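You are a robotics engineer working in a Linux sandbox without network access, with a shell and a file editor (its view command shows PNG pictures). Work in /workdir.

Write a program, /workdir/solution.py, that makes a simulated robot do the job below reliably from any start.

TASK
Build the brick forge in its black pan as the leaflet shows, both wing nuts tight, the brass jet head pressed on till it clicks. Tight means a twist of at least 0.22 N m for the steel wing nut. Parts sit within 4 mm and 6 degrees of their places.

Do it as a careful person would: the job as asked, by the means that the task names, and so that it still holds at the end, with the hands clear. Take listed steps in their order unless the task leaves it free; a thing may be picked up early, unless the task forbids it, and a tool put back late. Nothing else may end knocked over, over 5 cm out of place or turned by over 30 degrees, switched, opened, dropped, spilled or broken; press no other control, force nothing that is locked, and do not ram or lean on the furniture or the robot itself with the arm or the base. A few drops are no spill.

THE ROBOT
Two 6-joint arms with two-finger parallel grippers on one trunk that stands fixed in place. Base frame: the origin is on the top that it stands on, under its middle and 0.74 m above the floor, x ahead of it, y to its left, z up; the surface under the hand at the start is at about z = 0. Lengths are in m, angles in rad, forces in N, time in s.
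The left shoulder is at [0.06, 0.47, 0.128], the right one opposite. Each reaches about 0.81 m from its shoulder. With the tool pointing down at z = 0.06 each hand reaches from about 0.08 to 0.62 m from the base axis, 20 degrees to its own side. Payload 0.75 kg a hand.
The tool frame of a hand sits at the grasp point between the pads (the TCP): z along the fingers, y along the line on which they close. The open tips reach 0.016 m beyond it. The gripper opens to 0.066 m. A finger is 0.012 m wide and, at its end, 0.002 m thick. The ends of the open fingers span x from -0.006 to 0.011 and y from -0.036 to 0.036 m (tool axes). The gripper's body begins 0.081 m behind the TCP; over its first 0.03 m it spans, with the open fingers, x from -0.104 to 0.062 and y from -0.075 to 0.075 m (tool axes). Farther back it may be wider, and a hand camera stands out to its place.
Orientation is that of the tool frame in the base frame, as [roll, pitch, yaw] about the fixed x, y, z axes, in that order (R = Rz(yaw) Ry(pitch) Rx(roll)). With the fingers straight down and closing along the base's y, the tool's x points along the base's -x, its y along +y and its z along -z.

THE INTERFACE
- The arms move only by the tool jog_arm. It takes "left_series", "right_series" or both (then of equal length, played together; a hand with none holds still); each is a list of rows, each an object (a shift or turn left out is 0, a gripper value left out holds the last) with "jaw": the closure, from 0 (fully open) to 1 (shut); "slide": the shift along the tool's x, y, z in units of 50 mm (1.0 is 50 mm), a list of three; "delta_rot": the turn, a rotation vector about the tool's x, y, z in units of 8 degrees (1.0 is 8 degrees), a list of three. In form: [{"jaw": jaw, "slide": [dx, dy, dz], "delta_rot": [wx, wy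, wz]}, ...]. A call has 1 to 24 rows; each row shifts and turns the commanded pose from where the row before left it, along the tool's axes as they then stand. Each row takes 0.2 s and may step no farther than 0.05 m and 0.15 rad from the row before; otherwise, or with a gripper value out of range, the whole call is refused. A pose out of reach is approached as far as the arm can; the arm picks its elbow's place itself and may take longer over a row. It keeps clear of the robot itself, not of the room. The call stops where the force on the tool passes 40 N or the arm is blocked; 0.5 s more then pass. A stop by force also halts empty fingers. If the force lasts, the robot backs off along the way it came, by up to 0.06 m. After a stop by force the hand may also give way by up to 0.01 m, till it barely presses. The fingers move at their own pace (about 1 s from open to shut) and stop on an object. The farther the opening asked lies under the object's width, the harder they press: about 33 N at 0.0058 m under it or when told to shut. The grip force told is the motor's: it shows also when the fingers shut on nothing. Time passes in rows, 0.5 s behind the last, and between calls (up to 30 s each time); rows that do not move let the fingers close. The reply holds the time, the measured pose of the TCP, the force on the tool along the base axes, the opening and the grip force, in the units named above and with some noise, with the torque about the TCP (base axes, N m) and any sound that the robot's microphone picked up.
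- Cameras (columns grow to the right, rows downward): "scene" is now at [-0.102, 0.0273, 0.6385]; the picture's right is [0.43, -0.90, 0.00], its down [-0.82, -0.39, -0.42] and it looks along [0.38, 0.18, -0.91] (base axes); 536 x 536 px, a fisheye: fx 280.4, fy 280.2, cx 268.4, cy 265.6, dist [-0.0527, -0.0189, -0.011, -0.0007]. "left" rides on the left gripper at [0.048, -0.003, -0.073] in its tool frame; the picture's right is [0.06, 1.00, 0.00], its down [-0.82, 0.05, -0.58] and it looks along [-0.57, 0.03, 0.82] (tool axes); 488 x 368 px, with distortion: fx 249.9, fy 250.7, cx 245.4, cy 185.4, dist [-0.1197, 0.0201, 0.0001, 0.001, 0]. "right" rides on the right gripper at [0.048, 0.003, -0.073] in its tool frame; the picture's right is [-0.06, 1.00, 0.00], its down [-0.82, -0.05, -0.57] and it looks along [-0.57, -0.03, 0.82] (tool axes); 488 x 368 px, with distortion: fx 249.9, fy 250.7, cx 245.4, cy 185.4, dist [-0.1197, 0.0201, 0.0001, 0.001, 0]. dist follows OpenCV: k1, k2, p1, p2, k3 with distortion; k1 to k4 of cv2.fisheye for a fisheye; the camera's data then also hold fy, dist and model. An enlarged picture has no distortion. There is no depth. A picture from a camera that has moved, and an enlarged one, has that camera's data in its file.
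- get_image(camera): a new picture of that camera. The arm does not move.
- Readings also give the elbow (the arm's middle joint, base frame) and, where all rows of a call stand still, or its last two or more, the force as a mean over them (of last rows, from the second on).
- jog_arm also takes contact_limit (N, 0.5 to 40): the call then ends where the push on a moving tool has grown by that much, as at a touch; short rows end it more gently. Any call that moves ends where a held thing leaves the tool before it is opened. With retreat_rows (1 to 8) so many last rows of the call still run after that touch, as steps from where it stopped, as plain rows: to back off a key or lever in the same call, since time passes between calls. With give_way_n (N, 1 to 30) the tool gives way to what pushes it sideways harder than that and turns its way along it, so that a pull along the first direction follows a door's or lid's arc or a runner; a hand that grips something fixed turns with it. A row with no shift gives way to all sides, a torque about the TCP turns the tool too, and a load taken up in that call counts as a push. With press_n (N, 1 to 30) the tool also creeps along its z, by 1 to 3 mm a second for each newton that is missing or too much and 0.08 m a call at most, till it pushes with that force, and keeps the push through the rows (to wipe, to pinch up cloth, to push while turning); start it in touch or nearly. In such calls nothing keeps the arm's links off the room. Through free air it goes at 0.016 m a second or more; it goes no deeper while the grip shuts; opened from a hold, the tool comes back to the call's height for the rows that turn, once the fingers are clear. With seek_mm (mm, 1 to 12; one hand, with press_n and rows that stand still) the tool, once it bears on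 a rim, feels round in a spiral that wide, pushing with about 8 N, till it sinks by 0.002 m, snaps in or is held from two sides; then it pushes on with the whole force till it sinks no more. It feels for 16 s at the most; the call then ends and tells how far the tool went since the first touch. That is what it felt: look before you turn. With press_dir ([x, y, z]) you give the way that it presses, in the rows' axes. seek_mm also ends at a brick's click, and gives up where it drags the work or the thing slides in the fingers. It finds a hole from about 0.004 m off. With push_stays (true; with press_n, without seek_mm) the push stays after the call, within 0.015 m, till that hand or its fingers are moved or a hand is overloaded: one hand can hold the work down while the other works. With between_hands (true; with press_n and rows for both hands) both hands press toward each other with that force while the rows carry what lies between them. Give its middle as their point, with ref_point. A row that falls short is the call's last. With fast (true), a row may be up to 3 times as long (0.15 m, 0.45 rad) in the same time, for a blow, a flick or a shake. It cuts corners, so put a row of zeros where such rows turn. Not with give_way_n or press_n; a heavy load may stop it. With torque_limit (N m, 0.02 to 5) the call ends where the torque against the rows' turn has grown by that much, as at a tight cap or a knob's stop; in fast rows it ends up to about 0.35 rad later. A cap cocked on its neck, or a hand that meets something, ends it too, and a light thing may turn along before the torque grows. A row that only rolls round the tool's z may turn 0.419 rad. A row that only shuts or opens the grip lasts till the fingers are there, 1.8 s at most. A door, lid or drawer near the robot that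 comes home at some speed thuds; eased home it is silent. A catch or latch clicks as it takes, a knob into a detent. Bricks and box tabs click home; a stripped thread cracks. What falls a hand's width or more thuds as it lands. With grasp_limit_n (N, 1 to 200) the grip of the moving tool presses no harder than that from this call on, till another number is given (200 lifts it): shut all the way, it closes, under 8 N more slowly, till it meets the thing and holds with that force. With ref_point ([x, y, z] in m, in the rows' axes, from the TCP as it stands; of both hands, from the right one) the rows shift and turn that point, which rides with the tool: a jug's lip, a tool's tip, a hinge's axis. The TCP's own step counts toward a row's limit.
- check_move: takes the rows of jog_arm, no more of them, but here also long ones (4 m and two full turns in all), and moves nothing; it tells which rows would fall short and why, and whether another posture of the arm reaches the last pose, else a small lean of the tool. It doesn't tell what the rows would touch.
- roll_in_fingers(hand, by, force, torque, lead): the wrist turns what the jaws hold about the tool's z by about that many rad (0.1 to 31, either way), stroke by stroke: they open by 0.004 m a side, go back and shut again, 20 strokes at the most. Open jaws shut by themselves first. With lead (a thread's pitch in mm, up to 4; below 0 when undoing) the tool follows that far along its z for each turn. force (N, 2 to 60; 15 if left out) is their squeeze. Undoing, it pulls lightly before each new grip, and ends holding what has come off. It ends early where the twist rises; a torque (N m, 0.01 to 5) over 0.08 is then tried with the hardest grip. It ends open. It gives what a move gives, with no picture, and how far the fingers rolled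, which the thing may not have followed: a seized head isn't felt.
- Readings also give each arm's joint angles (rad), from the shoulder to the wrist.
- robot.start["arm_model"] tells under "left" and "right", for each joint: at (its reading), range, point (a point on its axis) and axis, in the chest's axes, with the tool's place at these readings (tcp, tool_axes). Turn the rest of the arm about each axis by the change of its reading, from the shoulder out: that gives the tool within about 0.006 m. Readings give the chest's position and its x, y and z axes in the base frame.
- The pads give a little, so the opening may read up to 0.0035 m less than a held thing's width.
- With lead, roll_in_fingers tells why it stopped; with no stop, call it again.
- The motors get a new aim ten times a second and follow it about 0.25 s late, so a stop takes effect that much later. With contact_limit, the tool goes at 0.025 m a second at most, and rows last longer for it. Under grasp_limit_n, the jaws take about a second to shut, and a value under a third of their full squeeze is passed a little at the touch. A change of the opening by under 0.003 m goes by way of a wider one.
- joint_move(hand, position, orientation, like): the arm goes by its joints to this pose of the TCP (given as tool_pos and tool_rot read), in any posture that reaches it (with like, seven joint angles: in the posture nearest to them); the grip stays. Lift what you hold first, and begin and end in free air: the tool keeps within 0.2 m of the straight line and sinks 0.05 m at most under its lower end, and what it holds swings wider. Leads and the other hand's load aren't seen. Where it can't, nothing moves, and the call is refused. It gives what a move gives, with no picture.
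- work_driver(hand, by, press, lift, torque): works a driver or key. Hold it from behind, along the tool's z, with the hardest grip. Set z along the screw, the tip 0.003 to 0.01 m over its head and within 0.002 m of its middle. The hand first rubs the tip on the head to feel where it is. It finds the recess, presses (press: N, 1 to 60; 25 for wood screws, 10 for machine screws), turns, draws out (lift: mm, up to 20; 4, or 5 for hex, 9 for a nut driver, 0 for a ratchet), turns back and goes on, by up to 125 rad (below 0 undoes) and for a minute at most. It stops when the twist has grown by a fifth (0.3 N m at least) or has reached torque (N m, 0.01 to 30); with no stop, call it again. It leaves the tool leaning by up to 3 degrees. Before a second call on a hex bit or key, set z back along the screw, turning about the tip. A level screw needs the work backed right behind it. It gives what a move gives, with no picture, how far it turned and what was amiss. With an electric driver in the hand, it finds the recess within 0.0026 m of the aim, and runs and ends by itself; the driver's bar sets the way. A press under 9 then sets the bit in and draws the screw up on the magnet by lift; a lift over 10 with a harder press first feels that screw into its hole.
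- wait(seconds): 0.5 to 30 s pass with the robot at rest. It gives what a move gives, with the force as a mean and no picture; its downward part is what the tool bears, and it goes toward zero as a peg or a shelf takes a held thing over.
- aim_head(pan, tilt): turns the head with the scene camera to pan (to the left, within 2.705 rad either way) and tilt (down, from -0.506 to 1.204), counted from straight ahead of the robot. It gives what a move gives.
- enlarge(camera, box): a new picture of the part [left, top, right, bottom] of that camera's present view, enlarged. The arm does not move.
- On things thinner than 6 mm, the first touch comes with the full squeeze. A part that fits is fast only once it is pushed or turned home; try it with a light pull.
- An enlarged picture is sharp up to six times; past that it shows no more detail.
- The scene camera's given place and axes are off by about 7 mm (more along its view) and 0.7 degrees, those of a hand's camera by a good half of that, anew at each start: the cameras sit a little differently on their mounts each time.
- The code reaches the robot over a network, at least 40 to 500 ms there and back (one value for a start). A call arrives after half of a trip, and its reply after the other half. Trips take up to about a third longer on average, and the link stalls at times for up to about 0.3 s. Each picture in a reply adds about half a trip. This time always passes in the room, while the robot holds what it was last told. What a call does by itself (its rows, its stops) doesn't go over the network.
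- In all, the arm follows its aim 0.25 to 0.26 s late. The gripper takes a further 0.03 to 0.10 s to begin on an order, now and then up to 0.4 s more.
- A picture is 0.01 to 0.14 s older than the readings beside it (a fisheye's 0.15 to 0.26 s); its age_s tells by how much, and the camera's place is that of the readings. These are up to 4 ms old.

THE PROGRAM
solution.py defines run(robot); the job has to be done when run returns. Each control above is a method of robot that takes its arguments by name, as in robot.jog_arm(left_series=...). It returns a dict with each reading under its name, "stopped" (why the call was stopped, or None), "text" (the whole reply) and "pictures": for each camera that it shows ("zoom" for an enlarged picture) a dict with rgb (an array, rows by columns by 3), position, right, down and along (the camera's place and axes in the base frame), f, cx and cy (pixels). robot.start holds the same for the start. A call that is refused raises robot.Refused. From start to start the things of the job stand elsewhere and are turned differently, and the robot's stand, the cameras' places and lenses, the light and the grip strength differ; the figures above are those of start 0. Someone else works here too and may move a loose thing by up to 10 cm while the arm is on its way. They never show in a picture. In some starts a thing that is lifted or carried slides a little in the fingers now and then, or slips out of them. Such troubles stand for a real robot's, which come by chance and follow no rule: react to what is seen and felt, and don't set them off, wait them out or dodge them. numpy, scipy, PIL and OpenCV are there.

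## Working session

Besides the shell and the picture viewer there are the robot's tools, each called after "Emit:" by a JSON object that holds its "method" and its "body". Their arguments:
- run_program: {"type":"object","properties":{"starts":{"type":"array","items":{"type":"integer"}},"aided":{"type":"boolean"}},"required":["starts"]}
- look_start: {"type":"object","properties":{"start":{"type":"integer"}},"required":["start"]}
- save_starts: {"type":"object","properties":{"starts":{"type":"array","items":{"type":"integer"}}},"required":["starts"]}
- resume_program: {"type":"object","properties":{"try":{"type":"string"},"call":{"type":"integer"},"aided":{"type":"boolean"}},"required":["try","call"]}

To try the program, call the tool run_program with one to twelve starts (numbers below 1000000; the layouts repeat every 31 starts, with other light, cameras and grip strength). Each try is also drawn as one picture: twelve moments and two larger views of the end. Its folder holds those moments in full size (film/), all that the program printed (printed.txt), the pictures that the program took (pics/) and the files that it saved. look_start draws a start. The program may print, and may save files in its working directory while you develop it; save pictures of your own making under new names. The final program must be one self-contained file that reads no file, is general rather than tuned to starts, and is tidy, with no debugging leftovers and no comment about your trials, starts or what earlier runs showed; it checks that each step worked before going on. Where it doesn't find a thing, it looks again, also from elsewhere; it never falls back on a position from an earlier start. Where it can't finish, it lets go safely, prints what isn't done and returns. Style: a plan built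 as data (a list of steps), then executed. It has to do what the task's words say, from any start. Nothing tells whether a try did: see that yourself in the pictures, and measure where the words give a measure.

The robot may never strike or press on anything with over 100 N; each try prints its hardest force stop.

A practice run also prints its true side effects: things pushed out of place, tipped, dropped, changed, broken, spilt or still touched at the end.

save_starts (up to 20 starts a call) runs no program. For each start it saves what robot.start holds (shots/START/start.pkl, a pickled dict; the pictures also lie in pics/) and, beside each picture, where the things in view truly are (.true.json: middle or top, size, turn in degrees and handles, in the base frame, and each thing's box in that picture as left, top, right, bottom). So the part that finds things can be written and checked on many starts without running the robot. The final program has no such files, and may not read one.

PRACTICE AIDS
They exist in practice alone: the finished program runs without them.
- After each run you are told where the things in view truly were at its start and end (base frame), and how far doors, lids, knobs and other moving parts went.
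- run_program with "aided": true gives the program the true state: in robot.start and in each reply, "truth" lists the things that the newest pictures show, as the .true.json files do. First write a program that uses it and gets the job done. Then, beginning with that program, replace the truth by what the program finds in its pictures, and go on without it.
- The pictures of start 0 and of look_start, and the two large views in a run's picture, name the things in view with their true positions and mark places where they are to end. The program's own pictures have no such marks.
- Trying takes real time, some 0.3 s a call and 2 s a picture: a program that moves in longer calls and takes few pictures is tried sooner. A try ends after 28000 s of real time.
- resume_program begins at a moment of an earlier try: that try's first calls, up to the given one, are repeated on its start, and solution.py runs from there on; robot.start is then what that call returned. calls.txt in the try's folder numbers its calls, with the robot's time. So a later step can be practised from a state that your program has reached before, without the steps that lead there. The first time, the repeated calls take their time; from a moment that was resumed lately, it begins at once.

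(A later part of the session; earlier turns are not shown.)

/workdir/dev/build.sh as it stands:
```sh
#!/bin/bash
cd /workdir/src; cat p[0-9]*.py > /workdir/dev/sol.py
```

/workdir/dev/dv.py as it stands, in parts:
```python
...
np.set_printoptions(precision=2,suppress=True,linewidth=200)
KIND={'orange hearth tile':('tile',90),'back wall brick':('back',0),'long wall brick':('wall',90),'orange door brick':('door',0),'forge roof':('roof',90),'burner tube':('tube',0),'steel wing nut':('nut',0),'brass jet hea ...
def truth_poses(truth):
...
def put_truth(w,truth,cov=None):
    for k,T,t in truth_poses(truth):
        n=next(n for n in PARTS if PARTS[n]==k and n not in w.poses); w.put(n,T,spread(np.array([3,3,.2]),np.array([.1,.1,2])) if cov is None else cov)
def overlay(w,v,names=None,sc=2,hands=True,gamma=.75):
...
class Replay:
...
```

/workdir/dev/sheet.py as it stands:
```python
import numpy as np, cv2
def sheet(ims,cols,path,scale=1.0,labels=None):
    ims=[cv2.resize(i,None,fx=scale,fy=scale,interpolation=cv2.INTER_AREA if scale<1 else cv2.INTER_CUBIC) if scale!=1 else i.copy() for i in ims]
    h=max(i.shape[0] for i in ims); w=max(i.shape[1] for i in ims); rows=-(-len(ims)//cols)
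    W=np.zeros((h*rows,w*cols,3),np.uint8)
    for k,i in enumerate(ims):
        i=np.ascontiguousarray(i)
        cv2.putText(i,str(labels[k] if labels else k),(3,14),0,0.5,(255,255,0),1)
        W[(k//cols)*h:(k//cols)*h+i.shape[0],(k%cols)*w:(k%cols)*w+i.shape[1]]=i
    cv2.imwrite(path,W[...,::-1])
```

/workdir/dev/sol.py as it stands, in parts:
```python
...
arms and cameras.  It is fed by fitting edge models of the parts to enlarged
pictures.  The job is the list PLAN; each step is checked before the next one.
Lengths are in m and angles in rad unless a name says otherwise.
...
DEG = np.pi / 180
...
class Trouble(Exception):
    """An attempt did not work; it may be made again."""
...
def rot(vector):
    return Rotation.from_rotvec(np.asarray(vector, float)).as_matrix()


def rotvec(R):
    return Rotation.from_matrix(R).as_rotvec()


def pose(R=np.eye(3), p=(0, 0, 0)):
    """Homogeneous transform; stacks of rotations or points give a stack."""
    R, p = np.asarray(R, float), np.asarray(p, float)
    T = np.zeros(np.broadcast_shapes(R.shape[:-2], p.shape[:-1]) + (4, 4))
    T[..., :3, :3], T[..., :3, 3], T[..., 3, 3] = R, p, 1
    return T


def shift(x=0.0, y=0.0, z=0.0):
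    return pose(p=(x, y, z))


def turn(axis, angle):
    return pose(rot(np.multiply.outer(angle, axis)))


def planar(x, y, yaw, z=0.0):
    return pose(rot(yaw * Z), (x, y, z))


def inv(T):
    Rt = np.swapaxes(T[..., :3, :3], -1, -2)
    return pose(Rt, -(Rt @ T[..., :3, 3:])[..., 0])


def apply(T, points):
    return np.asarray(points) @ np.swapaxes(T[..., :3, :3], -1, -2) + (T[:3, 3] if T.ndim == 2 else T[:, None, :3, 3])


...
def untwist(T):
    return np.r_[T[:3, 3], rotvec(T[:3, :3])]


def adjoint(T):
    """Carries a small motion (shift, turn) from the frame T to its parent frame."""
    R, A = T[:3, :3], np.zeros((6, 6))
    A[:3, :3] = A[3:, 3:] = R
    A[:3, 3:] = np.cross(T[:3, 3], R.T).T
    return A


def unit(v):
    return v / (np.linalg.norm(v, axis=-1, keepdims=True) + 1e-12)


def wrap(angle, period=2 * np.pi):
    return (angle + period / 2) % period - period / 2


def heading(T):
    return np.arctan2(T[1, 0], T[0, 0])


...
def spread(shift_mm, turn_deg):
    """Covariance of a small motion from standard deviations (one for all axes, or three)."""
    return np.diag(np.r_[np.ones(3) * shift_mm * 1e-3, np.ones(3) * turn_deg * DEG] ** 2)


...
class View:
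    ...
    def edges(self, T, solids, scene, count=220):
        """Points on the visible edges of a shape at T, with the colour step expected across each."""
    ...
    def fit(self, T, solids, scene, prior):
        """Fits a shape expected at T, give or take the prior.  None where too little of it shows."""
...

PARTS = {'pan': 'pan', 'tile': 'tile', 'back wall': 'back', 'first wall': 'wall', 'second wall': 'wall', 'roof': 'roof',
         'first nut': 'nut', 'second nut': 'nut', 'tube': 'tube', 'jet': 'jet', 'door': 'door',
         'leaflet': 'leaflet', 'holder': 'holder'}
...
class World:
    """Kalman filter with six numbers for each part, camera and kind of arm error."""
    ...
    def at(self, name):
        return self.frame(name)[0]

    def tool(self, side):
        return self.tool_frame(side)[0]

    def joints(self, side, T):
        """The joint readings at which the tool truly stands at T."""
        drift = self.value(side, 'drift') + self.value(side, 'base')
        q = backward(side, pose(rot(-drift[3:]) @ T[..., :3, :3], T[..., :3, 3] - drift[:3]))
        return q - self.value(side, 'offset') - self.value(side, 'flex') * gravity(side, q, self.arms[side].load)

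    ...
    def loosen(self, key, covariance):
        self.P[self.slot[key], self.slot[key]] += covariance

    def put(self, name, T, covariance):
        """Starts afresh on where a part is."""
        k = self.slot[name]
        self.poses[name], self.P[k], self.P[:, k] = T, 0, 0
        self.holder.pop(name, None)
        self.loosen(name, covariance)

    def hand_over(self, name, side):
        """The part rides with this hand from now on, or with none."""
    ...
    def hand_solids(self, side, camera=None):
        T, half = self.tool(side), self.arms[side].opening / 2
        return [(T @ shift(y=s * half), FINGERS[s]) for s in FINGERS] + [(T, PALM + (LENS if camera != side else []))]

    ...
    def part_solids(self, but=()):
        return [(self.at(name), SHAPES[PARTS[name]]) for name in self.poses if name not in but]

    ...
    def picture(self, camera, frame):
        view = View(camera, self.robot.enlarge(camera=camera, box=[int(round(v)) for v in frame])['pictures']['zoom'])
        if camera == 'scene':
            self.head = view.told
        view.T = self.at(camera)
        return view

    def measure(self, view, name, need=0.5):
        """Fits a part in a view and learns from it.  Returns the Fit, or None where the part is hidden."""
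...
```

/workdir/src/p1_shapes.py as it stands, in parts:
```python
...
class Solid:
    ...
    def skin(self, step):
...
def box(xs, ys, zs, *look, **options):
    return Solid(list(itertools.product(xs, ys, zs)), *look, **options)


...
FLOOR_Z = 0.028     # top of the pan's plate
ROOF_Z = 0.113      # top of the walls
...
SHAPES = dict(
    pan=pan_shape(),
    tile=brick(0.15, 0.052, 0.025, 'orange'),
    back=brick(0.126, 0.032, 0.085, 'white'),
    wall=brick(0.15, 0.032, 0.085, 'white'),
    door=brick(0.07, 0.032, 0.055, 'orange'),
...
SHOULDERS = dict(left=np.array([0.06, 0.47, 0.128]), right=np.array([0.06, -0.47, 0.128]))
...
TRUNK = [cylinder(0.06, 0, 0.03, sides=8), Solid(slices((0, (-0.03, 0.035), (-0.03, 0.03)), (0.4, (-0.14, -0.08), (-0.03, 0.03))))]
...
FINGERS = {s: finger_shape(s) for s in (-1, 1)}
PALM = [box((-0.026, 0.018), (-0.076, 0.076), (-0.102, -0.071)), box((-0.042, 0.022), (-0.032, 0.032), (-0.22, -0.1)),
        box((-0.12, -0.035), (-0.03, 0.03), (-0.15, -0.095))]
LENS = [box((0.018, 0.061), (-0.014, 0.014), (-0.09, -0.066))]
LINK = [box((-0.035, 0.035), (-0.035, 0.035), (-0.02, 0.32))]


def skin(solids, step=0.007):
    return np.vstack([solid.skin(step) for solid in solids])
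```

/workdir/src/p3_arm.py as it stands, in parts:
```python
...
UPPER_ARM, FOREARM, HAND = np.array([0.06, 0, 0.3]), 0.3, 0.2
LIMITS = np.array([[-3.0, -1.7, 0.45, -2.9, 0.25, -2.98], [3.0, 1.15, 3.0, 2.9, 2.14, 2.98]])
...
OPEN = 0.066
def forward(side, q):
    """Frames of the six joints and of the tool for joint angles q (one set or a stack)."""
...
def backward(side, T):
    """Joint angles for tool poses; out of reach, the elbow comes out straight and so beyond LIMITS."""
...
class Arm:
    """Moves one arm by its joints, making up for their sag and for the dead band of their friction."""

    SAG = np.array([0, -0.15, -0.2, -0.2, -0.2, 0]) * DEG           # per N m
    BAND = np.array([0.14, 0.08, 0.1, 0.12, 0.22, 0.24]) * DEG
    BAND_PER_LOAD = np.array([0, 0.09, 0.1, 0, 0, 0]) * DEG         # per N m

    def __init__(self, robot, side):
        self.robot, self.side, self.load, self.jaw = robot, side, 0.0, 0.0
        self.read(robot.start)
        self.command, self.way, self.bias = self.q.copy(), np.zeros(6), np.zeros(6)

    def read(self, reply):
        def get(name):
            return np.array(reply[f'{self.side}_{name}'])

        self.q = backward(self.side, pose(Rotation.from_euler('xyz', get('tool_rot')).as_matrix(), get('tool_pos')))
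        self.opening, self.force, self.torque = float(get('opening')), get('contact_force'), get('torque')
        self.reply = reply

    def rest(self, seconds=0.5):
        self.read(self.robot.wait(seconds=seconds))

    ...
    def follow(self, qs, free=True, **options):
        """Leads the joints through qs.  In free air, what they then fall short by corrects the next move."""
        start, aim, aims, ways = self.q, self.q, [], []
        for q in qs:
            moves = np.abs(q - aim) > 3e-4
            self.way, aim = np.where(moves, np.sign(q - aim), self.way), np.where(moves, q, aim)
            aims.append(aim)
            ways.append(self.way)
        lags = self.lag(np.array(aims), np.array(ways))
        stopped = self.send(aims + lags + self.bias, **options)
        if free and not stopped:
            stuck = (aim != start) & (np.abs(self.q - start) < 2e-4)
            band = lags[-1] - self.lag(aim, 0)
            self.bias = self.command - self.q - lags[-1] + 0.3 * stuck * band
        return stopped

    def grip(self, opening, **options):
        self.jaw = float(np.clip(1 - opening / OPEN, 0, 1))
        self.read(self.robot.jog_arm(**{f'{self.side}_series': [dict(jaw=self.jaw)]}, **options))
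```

View /tmp/a.png

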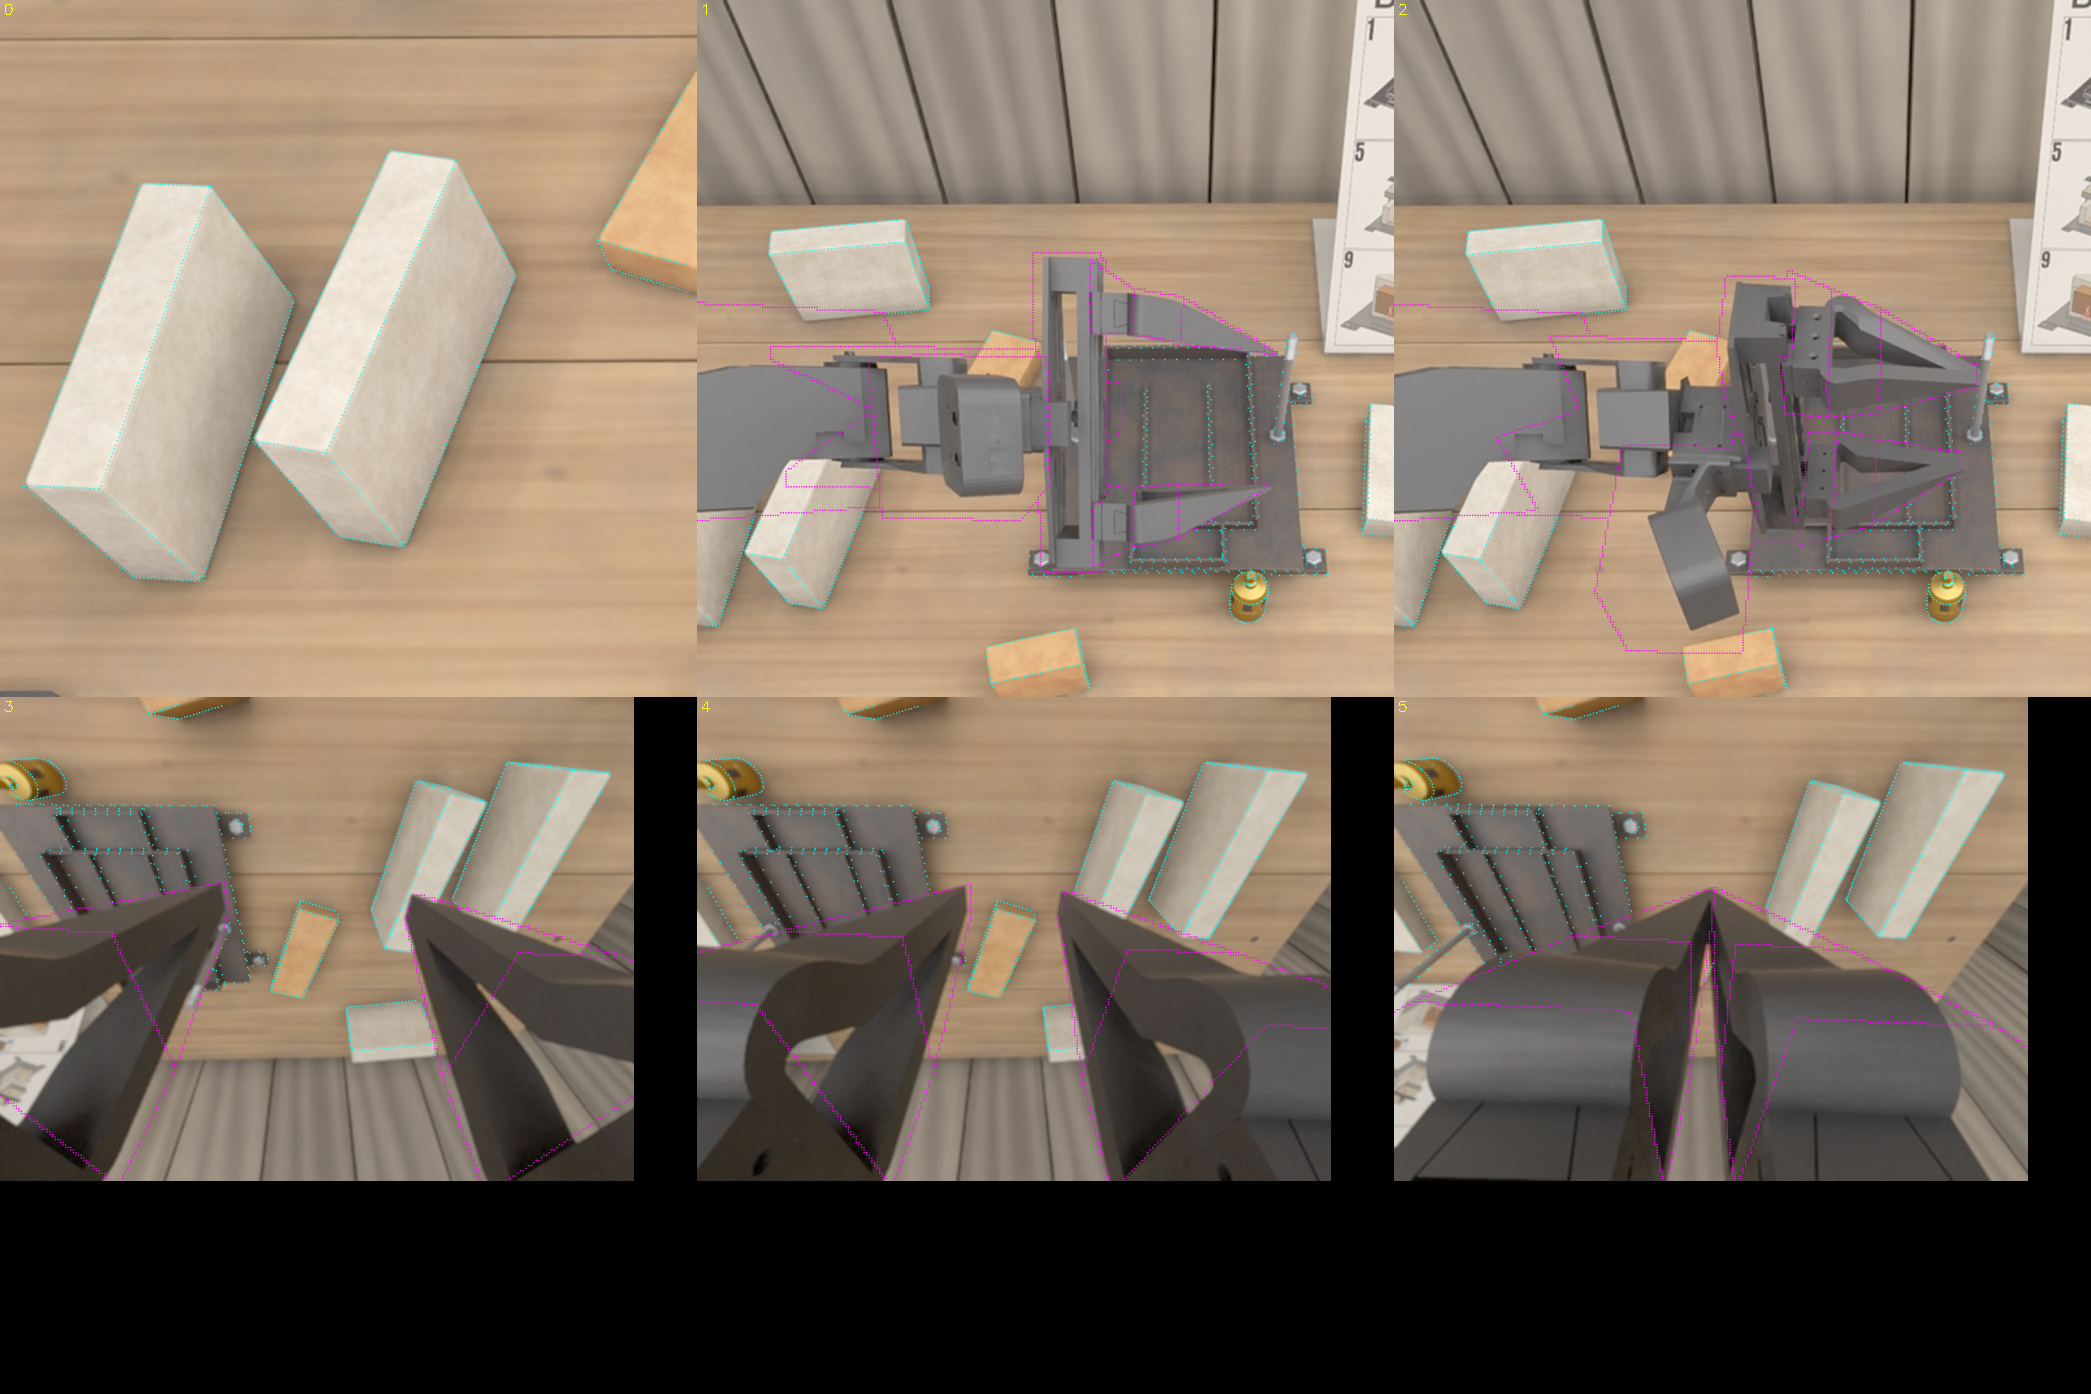

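```bash
cd /workdir/src; python3 - <<'E'
s=open('p1_shapes.py').read()
s=s.replace("LINK = [box((-0.035, 0.035), (-0.035, 0.035), (-0.02, 0.32))]","LINK = [box((-0.035, 0.035), (-0.045, 0.045), (-0.02, 0.32))]")
s=s.replace("""def skin(solids, step=0.007):
    return np.vstack([solid.skin(step) for solid in solids])
""","""def skin(solids, step):
    return np.vstack([solid.skin(step) for solid in solids])


FINGER_SKINS = {s: skin(FINGERS[s], 0.007) for s in FINGERS}
PALM_SKIN = skin(PALM + LENS, 0.016)
SKINS = {kind: skin(solids, 0.01) for kind, solids in SHAPES.items() if kind not in ('pan', 'leaflet', 'holder')}


def finger_points(opening):
    return np.vstack([points + s * opening / 2 * Y for s, points in FINGER_SKINS.items()])
""")
open('p1_shapes.py','w').write(s)
s=open('p3_arm.py').read()
s=s.replace("moves = np.abs(q - aim) > 3e-4","moves = np.abs(q - aim) > self.GRAIN")
s=s.replace("stuck = (aim != start) & (np.abs(self.q - start) < 2e-4)","stuck = np.abs(self.q - start) < 0.25 * np.abs(aim - start)")
s=s.replace("""# per N m

    def __init__""","""# per N m
    GRAIN = np.array([4, 4, 6, 12, 10, 18]) * 1e-4                  # smaller errors are lost in the readings

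    def __init__""")
open('p3_arm.py','w').write(s)
E
cat > p5_route.py <<'E'
# ---------------------------------------------------------------- clearance and routes

DOWN = turn(Y, np.pi)


def tool_pose(p, yaw=0.0, lean=0.0):
    """Fingers down and closing across the heading yaw; a lean above zero points them along that heading."""
    return pose(p=p) @ turn(Z, yaw) @ turn(Y, -lean) @ DOWN


def within_reach(side, Ts):
    q = backward(side, Ts)
    return ((q > LIMITS[0]) & (q < LIMITS[1])).all(-1)


def line(A, B, step=0.02, swing=0.1):
    """Poses from A (left out) straight to B."""
    shift_by, turn_by = B[:3, 3] - A[:3, 3], rotvec(B[:3, :3] @ A[:3, :3].T)
    count = int(max(np.linalg.norm(shift_by) / step, np.linalg.norm(turn_by) / swing)) + 1
    u = np.arange(1, count + 1)[:, None] / count
    return pose(rot(u * turn_by) @ A[:3, :3], A[:3, 3] + u * shift_by)


def clearance(Ts, points, obstacles, horizon=0.03):
    """For each pose, the least gap between the points carried with it and the obstacles."""
    cloud = apply(Ts, points).reshape(-1, 3)
    gaps = np.full(len(cloud), horizon)
    for T, solids in obstacles:
        local = apply(inv(T), cloud)
        low = np.min([solid.middle - solid.half for solid in solids], 0) - horizon
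        high = np.max([solid.middle + solid.half for solid in solids], 0) + horizon
        k = np.flatnonzero(((local > low) & (local < high)).all(1))
        for solid in solids if len(k) else ():
            gaps[k] = np.minimum(gaps[k], solid.gap(local[k]))
    return gaps.reshape(len(Ts), -1).min(1)


class Terrain:
    """Height of what stands on the table, widened by a margin."""

    CELL, CORNER, CELLS = 0.003, np.array([-0.3, -0.81]), (400, 540)

    def __init__(self, obstacles, margin):
        heights = np.zeros(self.CELLS, np.float32)
        for T, solids in obstacles:
            for solid in solids:
                cells = self.cells(apply(T, solid.edges[:2].reshape(-1, 3)))
                i, j = np.mgrid[tuple(slice(a, b + 1) for a, b in zip(cells.min(0), cells.max(0)))].reshape(2, -1)
                planes = solid.planes @ inv(T)
                upward = np.where(np.abs(planes[:, 2]) < 1e-6, 1e-6, planes[:, 2])
                levels = (0.002 - (np.c_[i, j] * self.CELL + self.CORNER) @ planes[:, :2].T - planes[:, 3]) / upward
                top, bottom = levels[:, upward > 0].min(1), levels[:, upward < 0].max(1)
                heights[i, j] = np.maximum(heights[i, j], np.where(top > bottom, top - 0.002, 0))
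        width = 2 * round(margin / self.CELL) + 1
        self.heights = cv2.dilate(heights, cv2.getStructuringElement(cv2.MORPH_ELLIPSE, (width, width)))

    def cells(self, points):
        return np.rint((points[..., :2] - self.CORNER) / self.CELL).astype(int).clip(0, np.array(self.CELLS) - 1)

    def headroom(self, Ts, points):
        """For each pose, how far the points carried with it could sink before they touch."""
        cloud = apply(Ts, points)
        cells = self.cells(cloud)
        return (cloud[..., 2] - self.heights[cells[..., 0], cells[..., 1]]).min(-1)


def to_polar(side, T):
    """The wrist's bearing, distance and height from the shoulder; the tool's yaw from that bearing, its lean and roll."""
    x, y, z = T[:3, 3] - HAND * T[:3, 2] - SHOULDERS[side]
    yaw, pitch, roll = Rotation.from_matrix((T @ DOWN)[:3, :3]).as_euler('ZYX')
    return np.array([np.arctan2(y, x), np.hypot(x, y), z, wrap(yaw - np.arctan2(y, x)), pitch, roll])


def from_polar(side, v):
    bearing, distance, z, yaw, pitch, roll = v.T
    wrist = SHOULDERS[side] + np.c_[distance * np.cos(bearing), distance * np.sin(bearing), z]
    return pose(Rotation.from_euler('ZYX', np.c_[yaw + bearing, pitch, roll]).as_matrix(), wrist) @ DOWN @ shift(z=HAND)


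def route(side, A, B, points, terrain, margin, cruise=0.0, detours=60):
    """Three legs of tool poses (up, across, down) that lead the points from A to B over the terrain, or None.

    The way across is the cheapest of the direct one and some detours, where height costs extra.
    It keeps the points at least at the height cruise where the arm can reach that high.
    """
    a, b = to_polar(side, A), to_polar(side, B)
    scale, random, best = np.array([0.45, 1, 0, 0.12, 0.25, 0.25]), np.random.default_rng(0), (np.inf, None)
    for attempt in range(detours + 1):
        share = np.sort(random.uniform(0.1, 0.9, (attempt and 1 + attempt % 2, 1)), 0)
        vias = a + share * (b - a)
        vias[:, :2] += random.normal(0, (0.15, 0.07), (len(vias), 2))
        vias[:, 3] += random.normal(0, 0.3, len(vias)) * (b[3] - a[3])
        corners = [a, *vias, b]
        v = np.vstack([a] + [np.linspace(p, q, int(np.linalg.norm((q - p) * scale) / 0.012) + 2)[1:]
                             for p, q in zip(corners, corners[1:])])
        if len(v) > best[0] or v[:, 1].min() < 0.12:
            continue
        v[:, 2] = 0
        Ts = from_polar(side, v)
        ground = -apply(Ts, points)[..., 2].min(1)
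        ceiling = np.sqrt(np.maximum(0.597 ** 2 - v[:, 1] ** 2, 0))
        need = np.maximum(margin - terrain.headroom(Ts, points), np.minimum(ground + cruise, ceiling))
        need[[0, -1]] = np.maximum(need[[0, -1]], (a[2], b[2]))
        need = np.minimum(np.maximum.accumulate(need), np.maximum(np.maximum.accumulate(need[::-1])[::-1], 0)) \
            if False else need
        steps = np.arange(len(v))
        v[:, 2] = (need - 0.012 * np.maximum(np.abs(steps[:, None] - steps) - 1, 0)).max(1)
        hull = np.minimum(np.maximum.accumulate(v[:, 2]), np.maximum.accumulate(v[::-1, 2])[::-1])
        v[:, 2] = np.maximum(need, np.minimum(hull, ceiling))
        Ts = from_polar(side, v)
        cost = len(v) + (0 if cruise else np.sum(v[:, 2] - ground) / 0.05)
        if cost < best[0] and within_reach(side, Ts).all() and np.abs(np.diff(backward(side, Ts), axis=0)).max() < 1:
            best = cost, [line(A, Ts[0]), Ts[1:], line(Ts[-1], B)]
    return best[1]


E
python3 - <<'E'
s=open('p5_route.py').read()
s=s.replace("""        need = np.minimum(np.maximum.accumulate(need), np.maximum(np.maximum.accumulate(need[::-1])[::-1], 0)) \\
            if False else need
""","")
open('p5_route.py','w').write(s)
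E
cat > p7_job.py <<'E'
# ---------------------------------------------------------------- the job

# width between the pads, heights of the TCP over the part's foot, shifts along the part, mass, turns that leave it the same
Kind = namedtuple('Kind', 'width grip_z shifts mass symmetry')
KINDS = dict(tile=Kind(0.052, 0.026, (0,), 0.2, 2), back=Kind(0.032, 0.075, (0,), 0.25, 2),
             wall=Kind(0.032, 0.075, (0, -0.008, -0.016), 0.3, 2), door=Kind(0.032, 0.054, (0,), 0.1, 2),
             roof=Kind(0.0284, 0.048, (0,), 0.45, 2), nut=Kind(0.0188, 0.0185, (0,), 0.03, 2),
             tube=Kind(0.021, 0.097, (0,), 0.1, 12), jet=Kind(0.03, 0.024, (0,), 0.1, 12))
Grasp = namedtuple('Grasp', 'cost side tool goal')      # the tool's pose in the part's frame; the part's in the pan's
HOVER = 0.06
PARKED = {side: tool_pose(p + (0.22, 0.04 * np.sign(p[1]), 0.19), np.sign(p[1]) * 0.18) for side, p in SHOULDERS.items()}
ON_TABLE = spread(np.array([3, 3, 0.2]), np.array([0.1, 0.1, 2]))
SLIDE = spread(np.array([4, 0.2, 4]), np.array([0.7, 5, 1.0]))


class Job:
    def __init__(self, robot):
        self.robot, self.world = robot, World(robot)
        self.arms, self.lens = self.world.arms, robot.start['pictures']['scene']
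        self.placed = ['pan']

    # ---- looking

    def scene_view(self, points, least=90):
        """An enlarged picture of the scene camera that holds these points."""
        lens, Q = self.lens, apply(inv(self.world.at('scene')), points)
        angle = np.arctan2(np.hypot(Q[:, 0], Q[:, 1]), Q[:, 2])
        radius = lens['f'] * angle * np.polyval(np.r_[lens['dist'][::-1], 1], angle ** 2)
        pixels = unit(Q[:, :2]) * radius[:, None] + (lens['cx'], lens['cy'])
        middle, half = (pixels.max(0) + pixels.min(0)) / 2, max(np.ptp(pixels, axis=0).max() + 12, least) / 2
        return self.world.picture('scene', np.r_[middle - half, middle + half])

    def hand_view(self, side):
        height, width = self.robot_size
        return self.world.picture(side, (0, 0, width, height))

    robot_size = (368, 488)

    def outline(self, name):
        return apply(self.world.at(name), np.vstack([solid.edges[0] for solid in SHAPES[PARTS[name]]]))

    def study(self, view, names):
        """Measures the named parts in a view; returns the fits of those that show."""
        fits = {name: self.world.measure(view, name) for name in names}
        return {name: fit for name, fit in fits.items() if fit}

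    def look(self, side, name, also=()):
        """Looks at a part with this hand's camera and the scene camera.  Tells whether it is where expected."""
        fixed = [other for other in self.placed if other != name]
        fits = [self.study(self.hand_view(side), fixed + [name]).get(name)]
        view = self.scene_view(np.vstack([self.outline(n) for n in (name, *also)]))
        fits.append(self.study(view, fixed + [name]).get(name))
        fits = [fit for fit in fits if fit]
        return bool(fits) and sum(fit.count * (fit.share - 0.5) for fit in fits) > 0

    def calibrate(self, side):
        """Learns the errors of an arm and its camera from looks at the pan and at its own fingers."""
        world, sign = self.world, np.sign(SHOULDERS[side][1])
        for x, y, yaw, lean in ((-0.13, 0.1, -40, 5), (0.02, 0.16, -110, 0), (-0.09, -0.02, 40, 10)):
            self.travel(side, world.at('pan') @ tool_pose((x, sign * y, 0.21), sign * yaw * DEG, lean * DEG), margin=0.04)
            self.study(self.hand_view(side), self.placed)

    # ---- moving

    def obstacles(self, side, but=()):
        other = next(key for key in self.arms if key != side)
        return [(np.eye(4), TRUNK)] + self.world.part_solids(but) + self.world.hand_solids(other)

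    def held(self, side):
        return [name for name, holder in self.world.holder.items() if holder == side]

    def carried_points(self, side):
        return np.vstack([finger_points(self.arms[side].opening), PALM_SKIN]
                         + [apply(self.world.poses[name], SKINS[PARTS[name]]) for name in self.held(side)])

    def follow(self, side, Ts, **options):
        stopped = self.arms[side].follow(self.world.joints(side, Ts), **options)
        if stopped and not options:
            raise Trouble(f'the {side} arm was stopped: {stopped}')
        return stopped

    def travel(self, side, goal, margin=0.015):
        """Takes the hand, and what it holds, over and around everything to the tool pose goal."""
        held, start = self.held(side), self.world.tool(side)
        for room in (margin, margin / 2):
            terrain = Terrain(self.obstacles(side, held), room)
            legs = route(side, start, goal, self.carried_points(side), terrain, room, 0 if held else 0.15)
            if legs:
                break
        else:
            raise Trouble(f'no way for the {side} hand')
        for leg in legs:
            if np.abs(leg[-1] - self.world.tool(side)).max() > 0.004 or len(leg) > 2:
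                self.follow(side, leg)

    def park(self, side):
        if np.linalg.norm(self.world.tool(side)[:3, 3] - PARKED[side][:3, 3]) > 0.06:
            self.travel(side, PARKED[side], margin=0.03)

    def error(self, side, goal):
        """Farthest that a fingertip or a point of the held part is from its place at the tool pose goal."""
        points = np.vstack([[(0, y, 0.016) for y in (-0.03, 0.03)]]
                           + [apply(self.world.poses[name], SKINS[PARTS[name]]) for name in self.held(side)])
        return apply(goal, points) - apply(self.world.tool(side), points)

    def bring(self, side, goal, tolerance=0.0007, step=0.01, tries=7):
        """Moves the tool straight to goal and corrects until it is there, in height to twice the tolerance."""
        for _ in range(tries):
            if np.linalg.norm(self.error(side, goal) * (1, 1, 0.5), axis=1).max() < tolerance:
                return
            self.follow(side, line(self.world.tool(side), goal, step))

    # ---- picking and placing

    def grasps(self, name):
        """Tool poses in the part's frame, each with a cost."""
        kind, spec = PARTS[name], KINDS[PARTS[name]]
        yaws = np.arange(0, 360, 30 if kind in ('roof', 'tube', 'jet') else 180) * DEG
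        leans = np.array([0, 10, 20, 27, 34, 41, -15, -27, -34]) * DEG
        return [(abs(lean) + (lean < 0) * 0.5 - 15 * dx, turn(Z, yaw) @ tool_pose((dx * np.sign(lean), 0, spec.grip_z), 0, lean))
                for yaw in yaws for lean in leans for dx in spec.shifts]

    def rate(self, side, Ts, opening, obstacles):
        """Cost of standing at each tool pose: it grows near obstacles and limits, and is infinite at them."""
        q, cost = backward(side, Ts), np.full(len(Ts), np.inf)
        k = np.flatnonzero(within_reach(side, Ts))
        if len(k):
            gap = np.minimum(clearance(Ts[k], finger_points(opening), obstacles),
                             clearance(Ts[k], PALM_SKIN, obstacles) - 0.006)
            cost[k] = (np.where(gap < 0.001, np.inf, np.maximum(0.01 - gap, 0) * 150)
                       + np.maximum(0.75 - q[k, 2], 0) * 3 + np.maximum(np.abs(q[k, 5]) - 2.5, 0))
        return cost

    def choose(self, name, place, lead, sides=tuple(SHOULDERS)):
        """The best way for one hand to take the part and bring it to a place of the pan, by the lead-in given."""
        world, spec, options = self.world, KINDS[PARTS[name]], []
        costs, tools = map(np.array, zip(*self.grasps(name)))
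        source, pan = world.at(name), world.at('pan')
        for side in sides:
            obstacles = [(np.eye(4), TRUNK)] + world.part_solids([name])
            taking = costs + np.max([self.rate(side, source @ tools @ shift(z=-back), min(spec.width + 0.02, OPEN), obstacles)
                                     for back in (0, HOVER)], 0)
            k = np.flatnonzero(np.isfinite(taking))
            for i in range(spec.symmetry if len(k) else 0):
                spin = turn(Z, 2 * np.pi * i / spec.symmetry)
                stops = [pan @ place @ spin @ tools[k], pan @ lead @ place @ spin @ tools[k]]
                total = taking[k] + np.max([self.rate(side, Ts, spec.width + 0.008, obstacles)
                                            for Ts in stops + [stops[0] @ shift(z=-0.04)]], 0)
                options += [Grasp(c, side, tools[j], place @ spin) for c, j in zip(total, k) if np.isfinite(c)]
        options.sort(key=lambda grasp: grasp.cost)
        terrain = Terrain([(np.eye(4), TRUNK)] + world.part_solids([name]), 0.009)
        for grasp in options[:12]:
            points = np.vstack([finger_points(spec.width), PALM_SKIN, apply(inv(grasp.tool), SKINS[PARTS[name]])])
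            if route(grasp.side, source @ grasp.tool, pan @ lead @ grasp.goal @ grasp.tool, points, terrain, 0.009):
                return grasp
        return None

    def pick(self, name, grasp):
        world, side, spec = self.world, grasp.side, KINDS[PARTS[name]]
        arm = self.arms[side]
        for other in self.arms:
            if other != side:
                self.park(other)
        arm.grip(min(spec.width + 0.02, OPEN))
        self.travel(side, world.at(name) @ grasp.tool @ shift(z=-HOVER))
        if not self.look(side, name):
            raise Trouble(f'the {name} is not where it was')
        for back, tolerance in ((0.045, 0.002), (0.015, 0.0015), (0, 0.001)):
            self.bring(side, world.at(name) @ grasp.tool @ shift(z=-back), tolerance)
        arm.grip(0)
        arm.rest()
        if not -0.005 < arm.opening - spec.width < 0.003:
            raise Trouble(f'the fingers did not close on the {name}')
        world.hand_over(name, side)
        world.loosen(name, spread(1.2, 1.0))
        arm.load = spec.mass
        self.follow(side, line(world.tool(side), shift(z=0.015) @ world.tool(side), 0.005))
        self.check_hold(side, name)

    def check_hold(self, side, name, also=()):
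        """Measures anew how the part sits between the pads."""
        world = self.world
        A = adjoint(inv(world.poses[name]))
        world.loosen(name, A @ SLIDE @ A.T)
        if self.arms[side].opening < KINDS[PARTS[name]].width - 0.006 or not self.look(side, name, also):
            raise Trouble(f'the {name} is not in the hand')

    def tool_for(self, name, place):
        """The tool pose that has the held part at a place of the pan."""
        return self.world.at('pan') @ place @ inv(self.world.poses[name])

    def release(self, side, name, back=0.05):
        world, arm = self.world, self.arms[side]
        arm.grip(KINDS[PARTS[name]].width + 0.008)
        arm.rest()
        world.hand_over(name, None)
        world.loosen(name, spread(2, 2))
        arm.load = 0
        self.follow(side, line(world.tool(side), world.tool(side) @ shift(z=-back), 0.008))

    def offset(self, name, place):
        """How far (m) and by what angle the part is from a place of the pan."""
        middle = shift(*SHAPES[PARTS[name]][0].middle)
        error = untwist(inv(self.world.at('pan') @ place @ middle) @ self.world.at(name) @ middle)
        return error[:3], np.linalg.norm(error[3:])

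    def set_in(self, name, place, lead, touch):
        """Picks a part and lowers it into its place, whose rim it would first meet at the height touch over it."""
        grasp = self.choose(name, place, lead)
        if not grasp:
            raise Trouble(f'no grasp on the {name}')
        side, goal = grasp.side, grasp.goal
        self.pick(name, grasp)
        self.travel(side, self.tool_for(name, lead @ goal))
        self.check_hold(side, name, ['pan'])
        self.bring(side, self.tool_for(name, lead @ goal), 0.002)
        self.bring(side, self.tool_for(name, shift(z=touch + 0.01) @ goal), 0.001)
        self.look(side, name, ['pan'])
        self.bring(side, self.tool_for(name, shift(z=touch + 0.004) @ goal), 0.0006)
        self.follow(side, line(self.world.tool(side), self.tool_for(name, shift(z=-0.002) @ goal), 0.003), free=False)
        print(name, 'down', self.offset(name, goal))
        self.release(side, name)
        seen = self.look(side, name, ['pan'])
        print(name, 'left', seen, self.offset(name, goal))
        self.placed.append(name)
E
cat > /workdir/dev/harness.py <<'E'
"""wraps the robot for logging; saves overlays and job states"""
import sys; sys.path.insert(0,'/workdir/dev')
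from dv import *
import builtins, traceback
class Log:
    f=None; n=0; t=0; recs=[]
def log(*a):
    if Log.f is None: Log.f=open('log.txt','w')
    builtins.print('[%d %.0f]'%(Log.n,Log.t),*a,file=Log.f,flush=True)
sol.print=log
class Wrap:
    def __init__(s,robot): s._r=robot; s.start=robot.start; s.Refused=robot.Refused; s.truth=robot.start.get('truth')
    def __getattr__(s,name):
        f=getattr(s._r,name)
        def g(**k):
            r=f(**k); Log.n+=1; Log.t=r.get('time_s',Log.t)
            if r.get('truth'): s.truth=r['truth']
            if r.get('stopped'): log('STOPPED',r['stopped'])
            Log.recs.append((Log.n,name,k,{a:b for a,b in r.items() if a!='pictures'}))
            for ln in r['text'].split('\n'):
                if any(w in ln.lower() for w in ('sound','heard','click','thud','crack','short')): log('TEXT',ln[:200])
            return r
        return g
MM=np.r_[[1e3]*3,[1/DEG]*3]
def patch(save=True):
    study=Job.study
    def study2(s,view,names,*a,**k):
        w=s.world; before={n:inv(w.at(view.camera))@w.at(n) for n in names}; fits=study(s,view,names,*a,**k)
        log('look',view.camera,*['| %s %.2f/%d %s'%(n,f.share,f.count,(f.motion*MM).round(1).tolist() if f.share>.3 and np.abs(f.motion*MM).max()>1 else '') for n,f in fits.items()])
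        if save: cv2.imwrite('v%04d.jpg'%Log.n,overlay(w,view,names,hands=False)[...,::-1])
        return fits
    Job.study=study2
    follow=Arm.follow; Log.moves=[]
    def follow2(s,qs,free=True,**k):
        q0=s.q.copy(); r=follow(s,qs,free,**k)
        Log.moves.append(dict(n=Log.n,side=s.side,q0=q0,aim=np.array(qs)[-1],q=s.q.copy(),cmd=s.command.copy(),way=s.way.copy(),load=s.load,free=free,stop=r,bias=s.bias.copy(),rows=len(qs)))
        e=untwist(inv(pose(p=forward(s.side,s.q)[-1][:3,3]))@forward(s.side,qs[-1])[-1]@inv(pose(forward(s.side,s.q)[-1][:3,:3])))*MM
        log('  mv',s.side,len(qs),'err',e.round(1).tolist(),'F',s.force.tolist(),'' if free else 'contact'); return r
    Arm.follow=follow2
def checkpoint(job,tag):
    r=job.robot; job.robot=job.world.robot=None
    for a in job.arms.values(): a.robot=None
    pickle.dump((job,Log.n),open('state_%s.pkl'%tag,'wb')); attach(job,r); log('CHECKPOINT',tag)
def attach(job,r):
    job.robot=job.world.robot=r
    for a in job.arms.values(): a.robot=r
def restore(path,r):
    job,Log.n=pickle.load(open(path,'rb')); attach(job,r); return job
def guarded(f):
    def run(robot):
        t=time.process_time()
        try: f(Wrap(robot))
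        except Exception: log(traceback.format_exc()); builtins.print(traceback.format_exc()[-600:])
        pickle.dump((Log.recs,getattr(Log,'moves',None)),open('recs.pkl','wb')); builtins.print('cpu %.0f sim %.0f calls %d'%(time.process_time()-t,Log.t,Log.n))
    return run
def aided_start(robot):
    job=Job(robot); w=job.world
    put_truth(w,robot.start['truth'])
    return job
E
cat > /workdir/solution.py <<'E'
import sys; sys.path.insert(0,'/workdir/dev')
from harness import *
patch()
@guarded
def run(robot):
    job=aided_start(robot); w=job.world
    w.put('pan',planar(.3865,0,0),spread(np.array([8,8,.1]),np.array([.05,.05,2])))
    w.put('holder',planar(.235,-.36,0),ON_TABLE)
    robot.aim_head(pan=0,tilt=1.1)
    for s in job.arms: job.park(s)
    for b in ([183,120,353,290],[70,120,240,290],[296,120,466,290]):
        job.study(w.picture('scene',b),list(PARTS)[:11])
    for s in ('right','left'):
        job.calibrate(s)
        if s=='right': job.park(s)
    checkpoint(job,'cal')
    for name,place,lead,touch in (('tile',planar(-.0165,0,0,FLOOR_Z),shift(z=.028),.008),('back wall',planar(.0755,0,np.pi/2,FLOOR_Z),shift(z=.04),.016),
        ('first wall',planar(-.0165,-.0475,0,FLOOR_Z),shift(-.012,0,.04),.016),('second wall',planar(-.0165,.0475,0,FLOOR_Z),shift(-.012,0,.04),.016),
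        ('roof',planar(0,0,0,ROOF_Z),shift(z=.035),.016)):
        job.set_in(name,place,lead,touch); checkpoint(job,name.replace(' ','_'))
E
cd ../dev; ./build.sh; cat > t4.py <<'E'
from dv import *
st=pickle.load(open('/workdir/shots/0/start.pkl','rb')); R=Replay(st); job=Job(R); w=job.world
put_truth(w,json.load(open('/workdir/shots/0/pics/000_scene.true.json'))['things']); w.put('pan',planar(.3865,0,0),ON_TABLE); w.put('holder',planar(.235,-.36,0),ON_TABLE)
print(len(finger_points(0)),len(PALM_SKIN),{k:len(v) for k,v in SKINS.items()})
for name,place,lead,touch in (('tile',planar(-.0165,0,0,FLOOR_Z),shift(z=.028),.008),('back wall',planar(.0755,0,np.pi/2,FLOOR_Z),shift(z=.04),.016),
        ('first wall',planar(-.0165,-.0475,0,FLOOR_Z),shift(-.012,0,.04),.016),('second wall',planar(-.0165,.0475,0,FLOOR_Z),shift(-.012,0,.04),.016),
        ('roof',planar(0,0,0,ROOF_Z),shift(z=.035),.016)):
    t=time.time(); g=job.choose(name,place,lead); print(name,time.time()-t,g and (g.cost,g.side,g.tool[:3,3],to_polar(g.side,w.at('pan')@g.goal@g.tool)[3:]/DEG))
    w.put(name,w.at('pan')@place,ON_TABLE)
E
OMP_NUM_THREADS=1 python3 t4.py
```

```text
774 420 {'tile': 250, 'back': 354, 'wall': 402, 'door': 170, 'roof': 798, 'nut': 31, 'tube': 124, 'jet': 62}
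tile 1.2088935375213623 (np.float64(1.0322238459000186), 'left', array([0.  , 0.  , 0.03]), array([56.59, -0.  ,  0.  ]))
back wall 0.6398489475250244 (np.float64(0.5632683444564421), 'left', array([0.  , 0.  , 0.07]), array([-46.67, -27.  ,   0.  ]))
first wall 1.9044432640075684 (np.float64(0.7134119456780721), 'left', array([-0.01,  0.  ,  0.07]), array([ 69.82, -34.  ,   0.  ]))
second wall 2.3133459091186523 (np.float64(0.5890658503988659), 'left', array([-0.02,  0.  ,  0.07]), array([ 61.9, -20. ,   0. ]))
roof 1.8967170715332031 (np.float64(0.3490658503988659), 'right', array([0.  , 0.  , 0.05]), array([-28.48, -20.  ,   0.  ]))
```

Emit:
{"method": "run_program", "body": {"starts": [0], "aided": true}}

```text
start 0: the program ran to its end; ended at 34 s after 13 calls; force stops 0; side effects: none; picture: runs/008_start0/film.png
truly, at the start (base frame, m): orange hearth tile middle [0.443, 0.178, 0.013], turned 71.0 degrees; back wall brick middle [0.579, 0.315, 0.043], turned -83.0 degrees; long wall brick middle [0.308, 0.299, 0.043], turned -101.0 degrees; long wall brick middle [0.291, 0.393, 0.043], turned -93.0 degrees; orange door brick middle [0.165, 0.109, 0.028], turned 103.0 degrees; forge roof middle [0.355, -0.26, 0.031], turned 173.0 degrees; burner tube middle [0.168, -0.312, 0.058], turned -127.0 degrees; steel wing nut middle [0.117, 0.005, 0.013], turned 21.0 degrees; steel wing nut middle [0.027, 0.262, 0.013], turned -72.0 degrees; brass jet head middle [0.233, -0.058, 0.027], turned -38.0 degrees; leaflet middle [0.601, -0.355, 0.133], turned -91.0 degrees
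truly, at the end (base frame, m): orange hearth tile middle [0.443, 0.178, 0.013], turned 71.0 degrees; back wall brick middle [0.579, 0.315, 0.043], turned -83.0 degrees; long wall brick middle [0.308, 0.299, 0.043], turned -101.0 degrees; long wall brick middle [0.291, 0.393, 0.043], turned -93.0 degrees; orange door brick middle [0.165, 0.109, 0.028], turned 103.0 degrees; forge roof middle [0.355, -0.26, 0.031], turned 173.0 degrees; burner tube middle [0.168, -0.312, 0.058], turned -127.0 degrees; steel wing nut middle [0.117, 0.005, 0.013], turned 21.0 degrees; steel wing nut middle [0.027, 0.262, 0.013], turned -72.0 degrees; brass jet head middle [0.233, -0.058, 0.027], turned -38.0 degrees; leaflet middle [0.601, -0.355, 0.133], turned -91.0 degrees

  File "/workdir/dev/harness.py", line 52, in run
    try: f(Wrap(robot))
         ~^^^^^^^^^^^^^
  File "solution.py", line 14, in run
    job.calibrate(s)
    ~~~~~~~~~~~~~^^^
  File "/workdir/dev/sol.py", line 878, in calibrate
    self.travel(side, world.at('pan') @ tool_pose((x, sign * y, 0.21), sign * yaw * DEG, lean * DEG), margin=0.04)
    ~~~~~~~~~~~^^^^^^^^^^^^^^^^^^^^^^^^^^^^^^^^^^^^^^^^^^^^^^^^^^^^^^^^^^^^^^^^^^^^^^^^^^^^^^^^^^^^^^^^^^^^^^^^^^^
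  File "/workdir/dev/sol.py", line 909, in travel
    raise Trouble(f'no way for the {side} hand')
sol.Trouble: no way for the right hand

cpu 8 sim 34 calls 13
```

```bash
cd /workdir/src; python3 - <<'E'
s=open('p7_job.py').read()
old=s[s.index("        world, sign = self.world, np.sign"):s.index("            self.study(self.hand_view(side), self.placed)")]
new="""        centre = self.world.at('pan')[:3, 3]
        bearing = np.arctan2(*(centre - SHOULDERS[side])[1::-1])
        for swing, lean in ((-70, 0), (0, 15), (70, 0)):
            yaw = bearing + swing * DEG
            p = centre - rot(bearing * Z) @ X * 0.09 - rot(yaw * Z) @ X * 0.07 + 0.2 * Z
            self.travel(side, tool_pose(p, yaw, lean * DEG), margin=0.04)
"""
s=s.replace(old,new)
open('p7_job.py','w').write(s)
E
../dev/build.sh; cat ../runs/008_start0/log.txt
```

```text
[3 11]   mv left 41 err [-1.2, -0.6, -0.8, 0.6, 0.4, 0.2] F [3.4, 0.7, 1.8] 
[4 12]   mv left 1 err [1.1, -0.5, -0.1, 0.3, 0.3, -0.3] F [2.8, 1.2, 2.5] 
[5 12] look scene | pan 0.74/177 [13.6, 4.4, -1.3, -0.1, -0.7, 0.2] | tile 0.89/129 [-1.1, -2.6, -0.9, 0.2, -0.1, 0.3] | back wall 0.84/61 [-0.7, 1.3, 0.0, 0.1, 0.0, 0.2] | roof 0.86/83  | jet 0.48/50 [3.5, 1.8, 0.0, -0.0, 0.0, 0.0] | door 0.83/118 
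[6 12] look scene | pan 0.85/43  | tile 0.86/102  | back wall 0.90/113  | first wall 0.98/135  | second wall 0.95/139 [1.1, 0.8, -0.2, 0.1, 0.0, -0.3] | door 0.79/79 
[7 12] look scene | pan 0.83/39  | roof 0.92/146  | tube 0.84/69 [0.7, 1.8, -0.0, 0.0, 0.0, -0.0]
[9 27]   mv right 44 err [-1.1, -1.1, -3.0, -0.2, 0.6, -0.1] F [-1.9, -4.1, -2.2] 
[10 28]   mv right 1 err [0.9, 0.3, 0.2, 0.1, -0.0, 0.2] F [-0.1, 0.7, 0.8] 
[11 28] look right | pan 0.87/129 [1.8, 1.1, 9.0, 1.5, -0.5, -1.2]
[12 34]   mv right 22 err [-1.3, 1.1, -1.8, 0.1, -0.1, 0.1] F [-4.0, -4.2, -2.7] 
[13 34] look right | pan 0.85/125 [4.5, 3.1, -1.6, -0.1, -0.3, -0.2]
[13 34] Traceback (most recent call last):
  File "/workdir/dev/harness.py", line 52, in run
    try: f(Wrap(robot))
         ~^^^^^^^^^^^^^
  File "solution.py", line 14, in run
    job.calibrate(s)
    ~~~~~~~~~~~~~^^^
  File "/workdir/dev/sol.py", line 878, in calibrate
    self.travel(side, world.at('pan') @ tool_pose((x, sign * y, 0.21), sign * yaw * DEG, lean * DEG), margin=0.04)
    ~~~~~~~~~~~^^^^^^^^^^^^^^^^^^^^^^^^^^^^^^^^^^^^^^^^^^^^^^^^^^^^^^^^^^^^^^^^^^^^^^^^^^^^^^^^^^^^^^^^^^^^^^^^^^^
  File "/workdir/dev/sol.py", line 909, in travel
    raise Trouble(f'no way for the {side} hand')
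sol.Trouble: no way for the right hand
```

Emit:
{"method": "run_program", "body": {"starts": [0], "aided": true}}

```text
start 0: the program ran to its end; ended at 376 s after 248 calls; force stops 0; side effects: none; picture: runs/009_start0/film.png
truly, at the start (base frame, m): orange hearth tile middle [0.443, 0.178, 0.013], turned 71.0 degrees; back wall brick middle [0.579, 0.315, 0.043], turned -83.0 degrees; long wall brick middle [0.308, 0.299, 0.043], turned -101.0 degrees; long wall brick middle [0.291, 0.393, 0.043], turned -93.0 degrees; orange door brick middle [0.165, 0.109, 0.028], turned 103.0 degrees; forge roof middle [0.355, -0.26, 0.031], turned 173.0 degrees; burner tube middle [0.168, -0.312, 0.058], turned -127.0 degrees; steel wing nut middle [0.117, 0.005, 0.013], turned 21.0 degrees; steel wing nut middle [0.027, 0.262, 0.013], turned -72.0 degrees; brass jet head middle [0.233, -0.058, 0.027], turned -38.0 degrees; leaflet middle [0.601, -0.355, 0.133], turned -91.0 degrees
truly, at the end (base frame, m): orange hearth tile middle [0.369, 0.0, 0.041], turned 90.0 degrees; back wall brick middle [0.462, 0.0, 0.071], turned -89.0 degrees; long wall brick middle [0.369, -0.048, 0.071], turned -90.0 degrees; long wall brick middle [0.369, 0.048, 0.071], turned -90.0 degrees; orange door brick middle [0.165, 0.109, 0.028], turned 103.0 degrees; forge roof middle [0.386, 0.0, 0.144], turned -90.0 degrees; burner tube middle [0.168, -0.312, 0.058], turned -127.0 degrees; steel wing nut middle [0.117, 0.005, 0.013], turned 21.0 degrees; steel wing nut middle [0.027, 0.262, 0.013], turned -72.0 degrees; brass jet head middle [0.233, -0.058, 0.027], turned -38.0 degrees; leaflet middle [0.601, -0.355, 0.133], turned -91.0 degrees
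cpu 60 sim 375 calls 248
```

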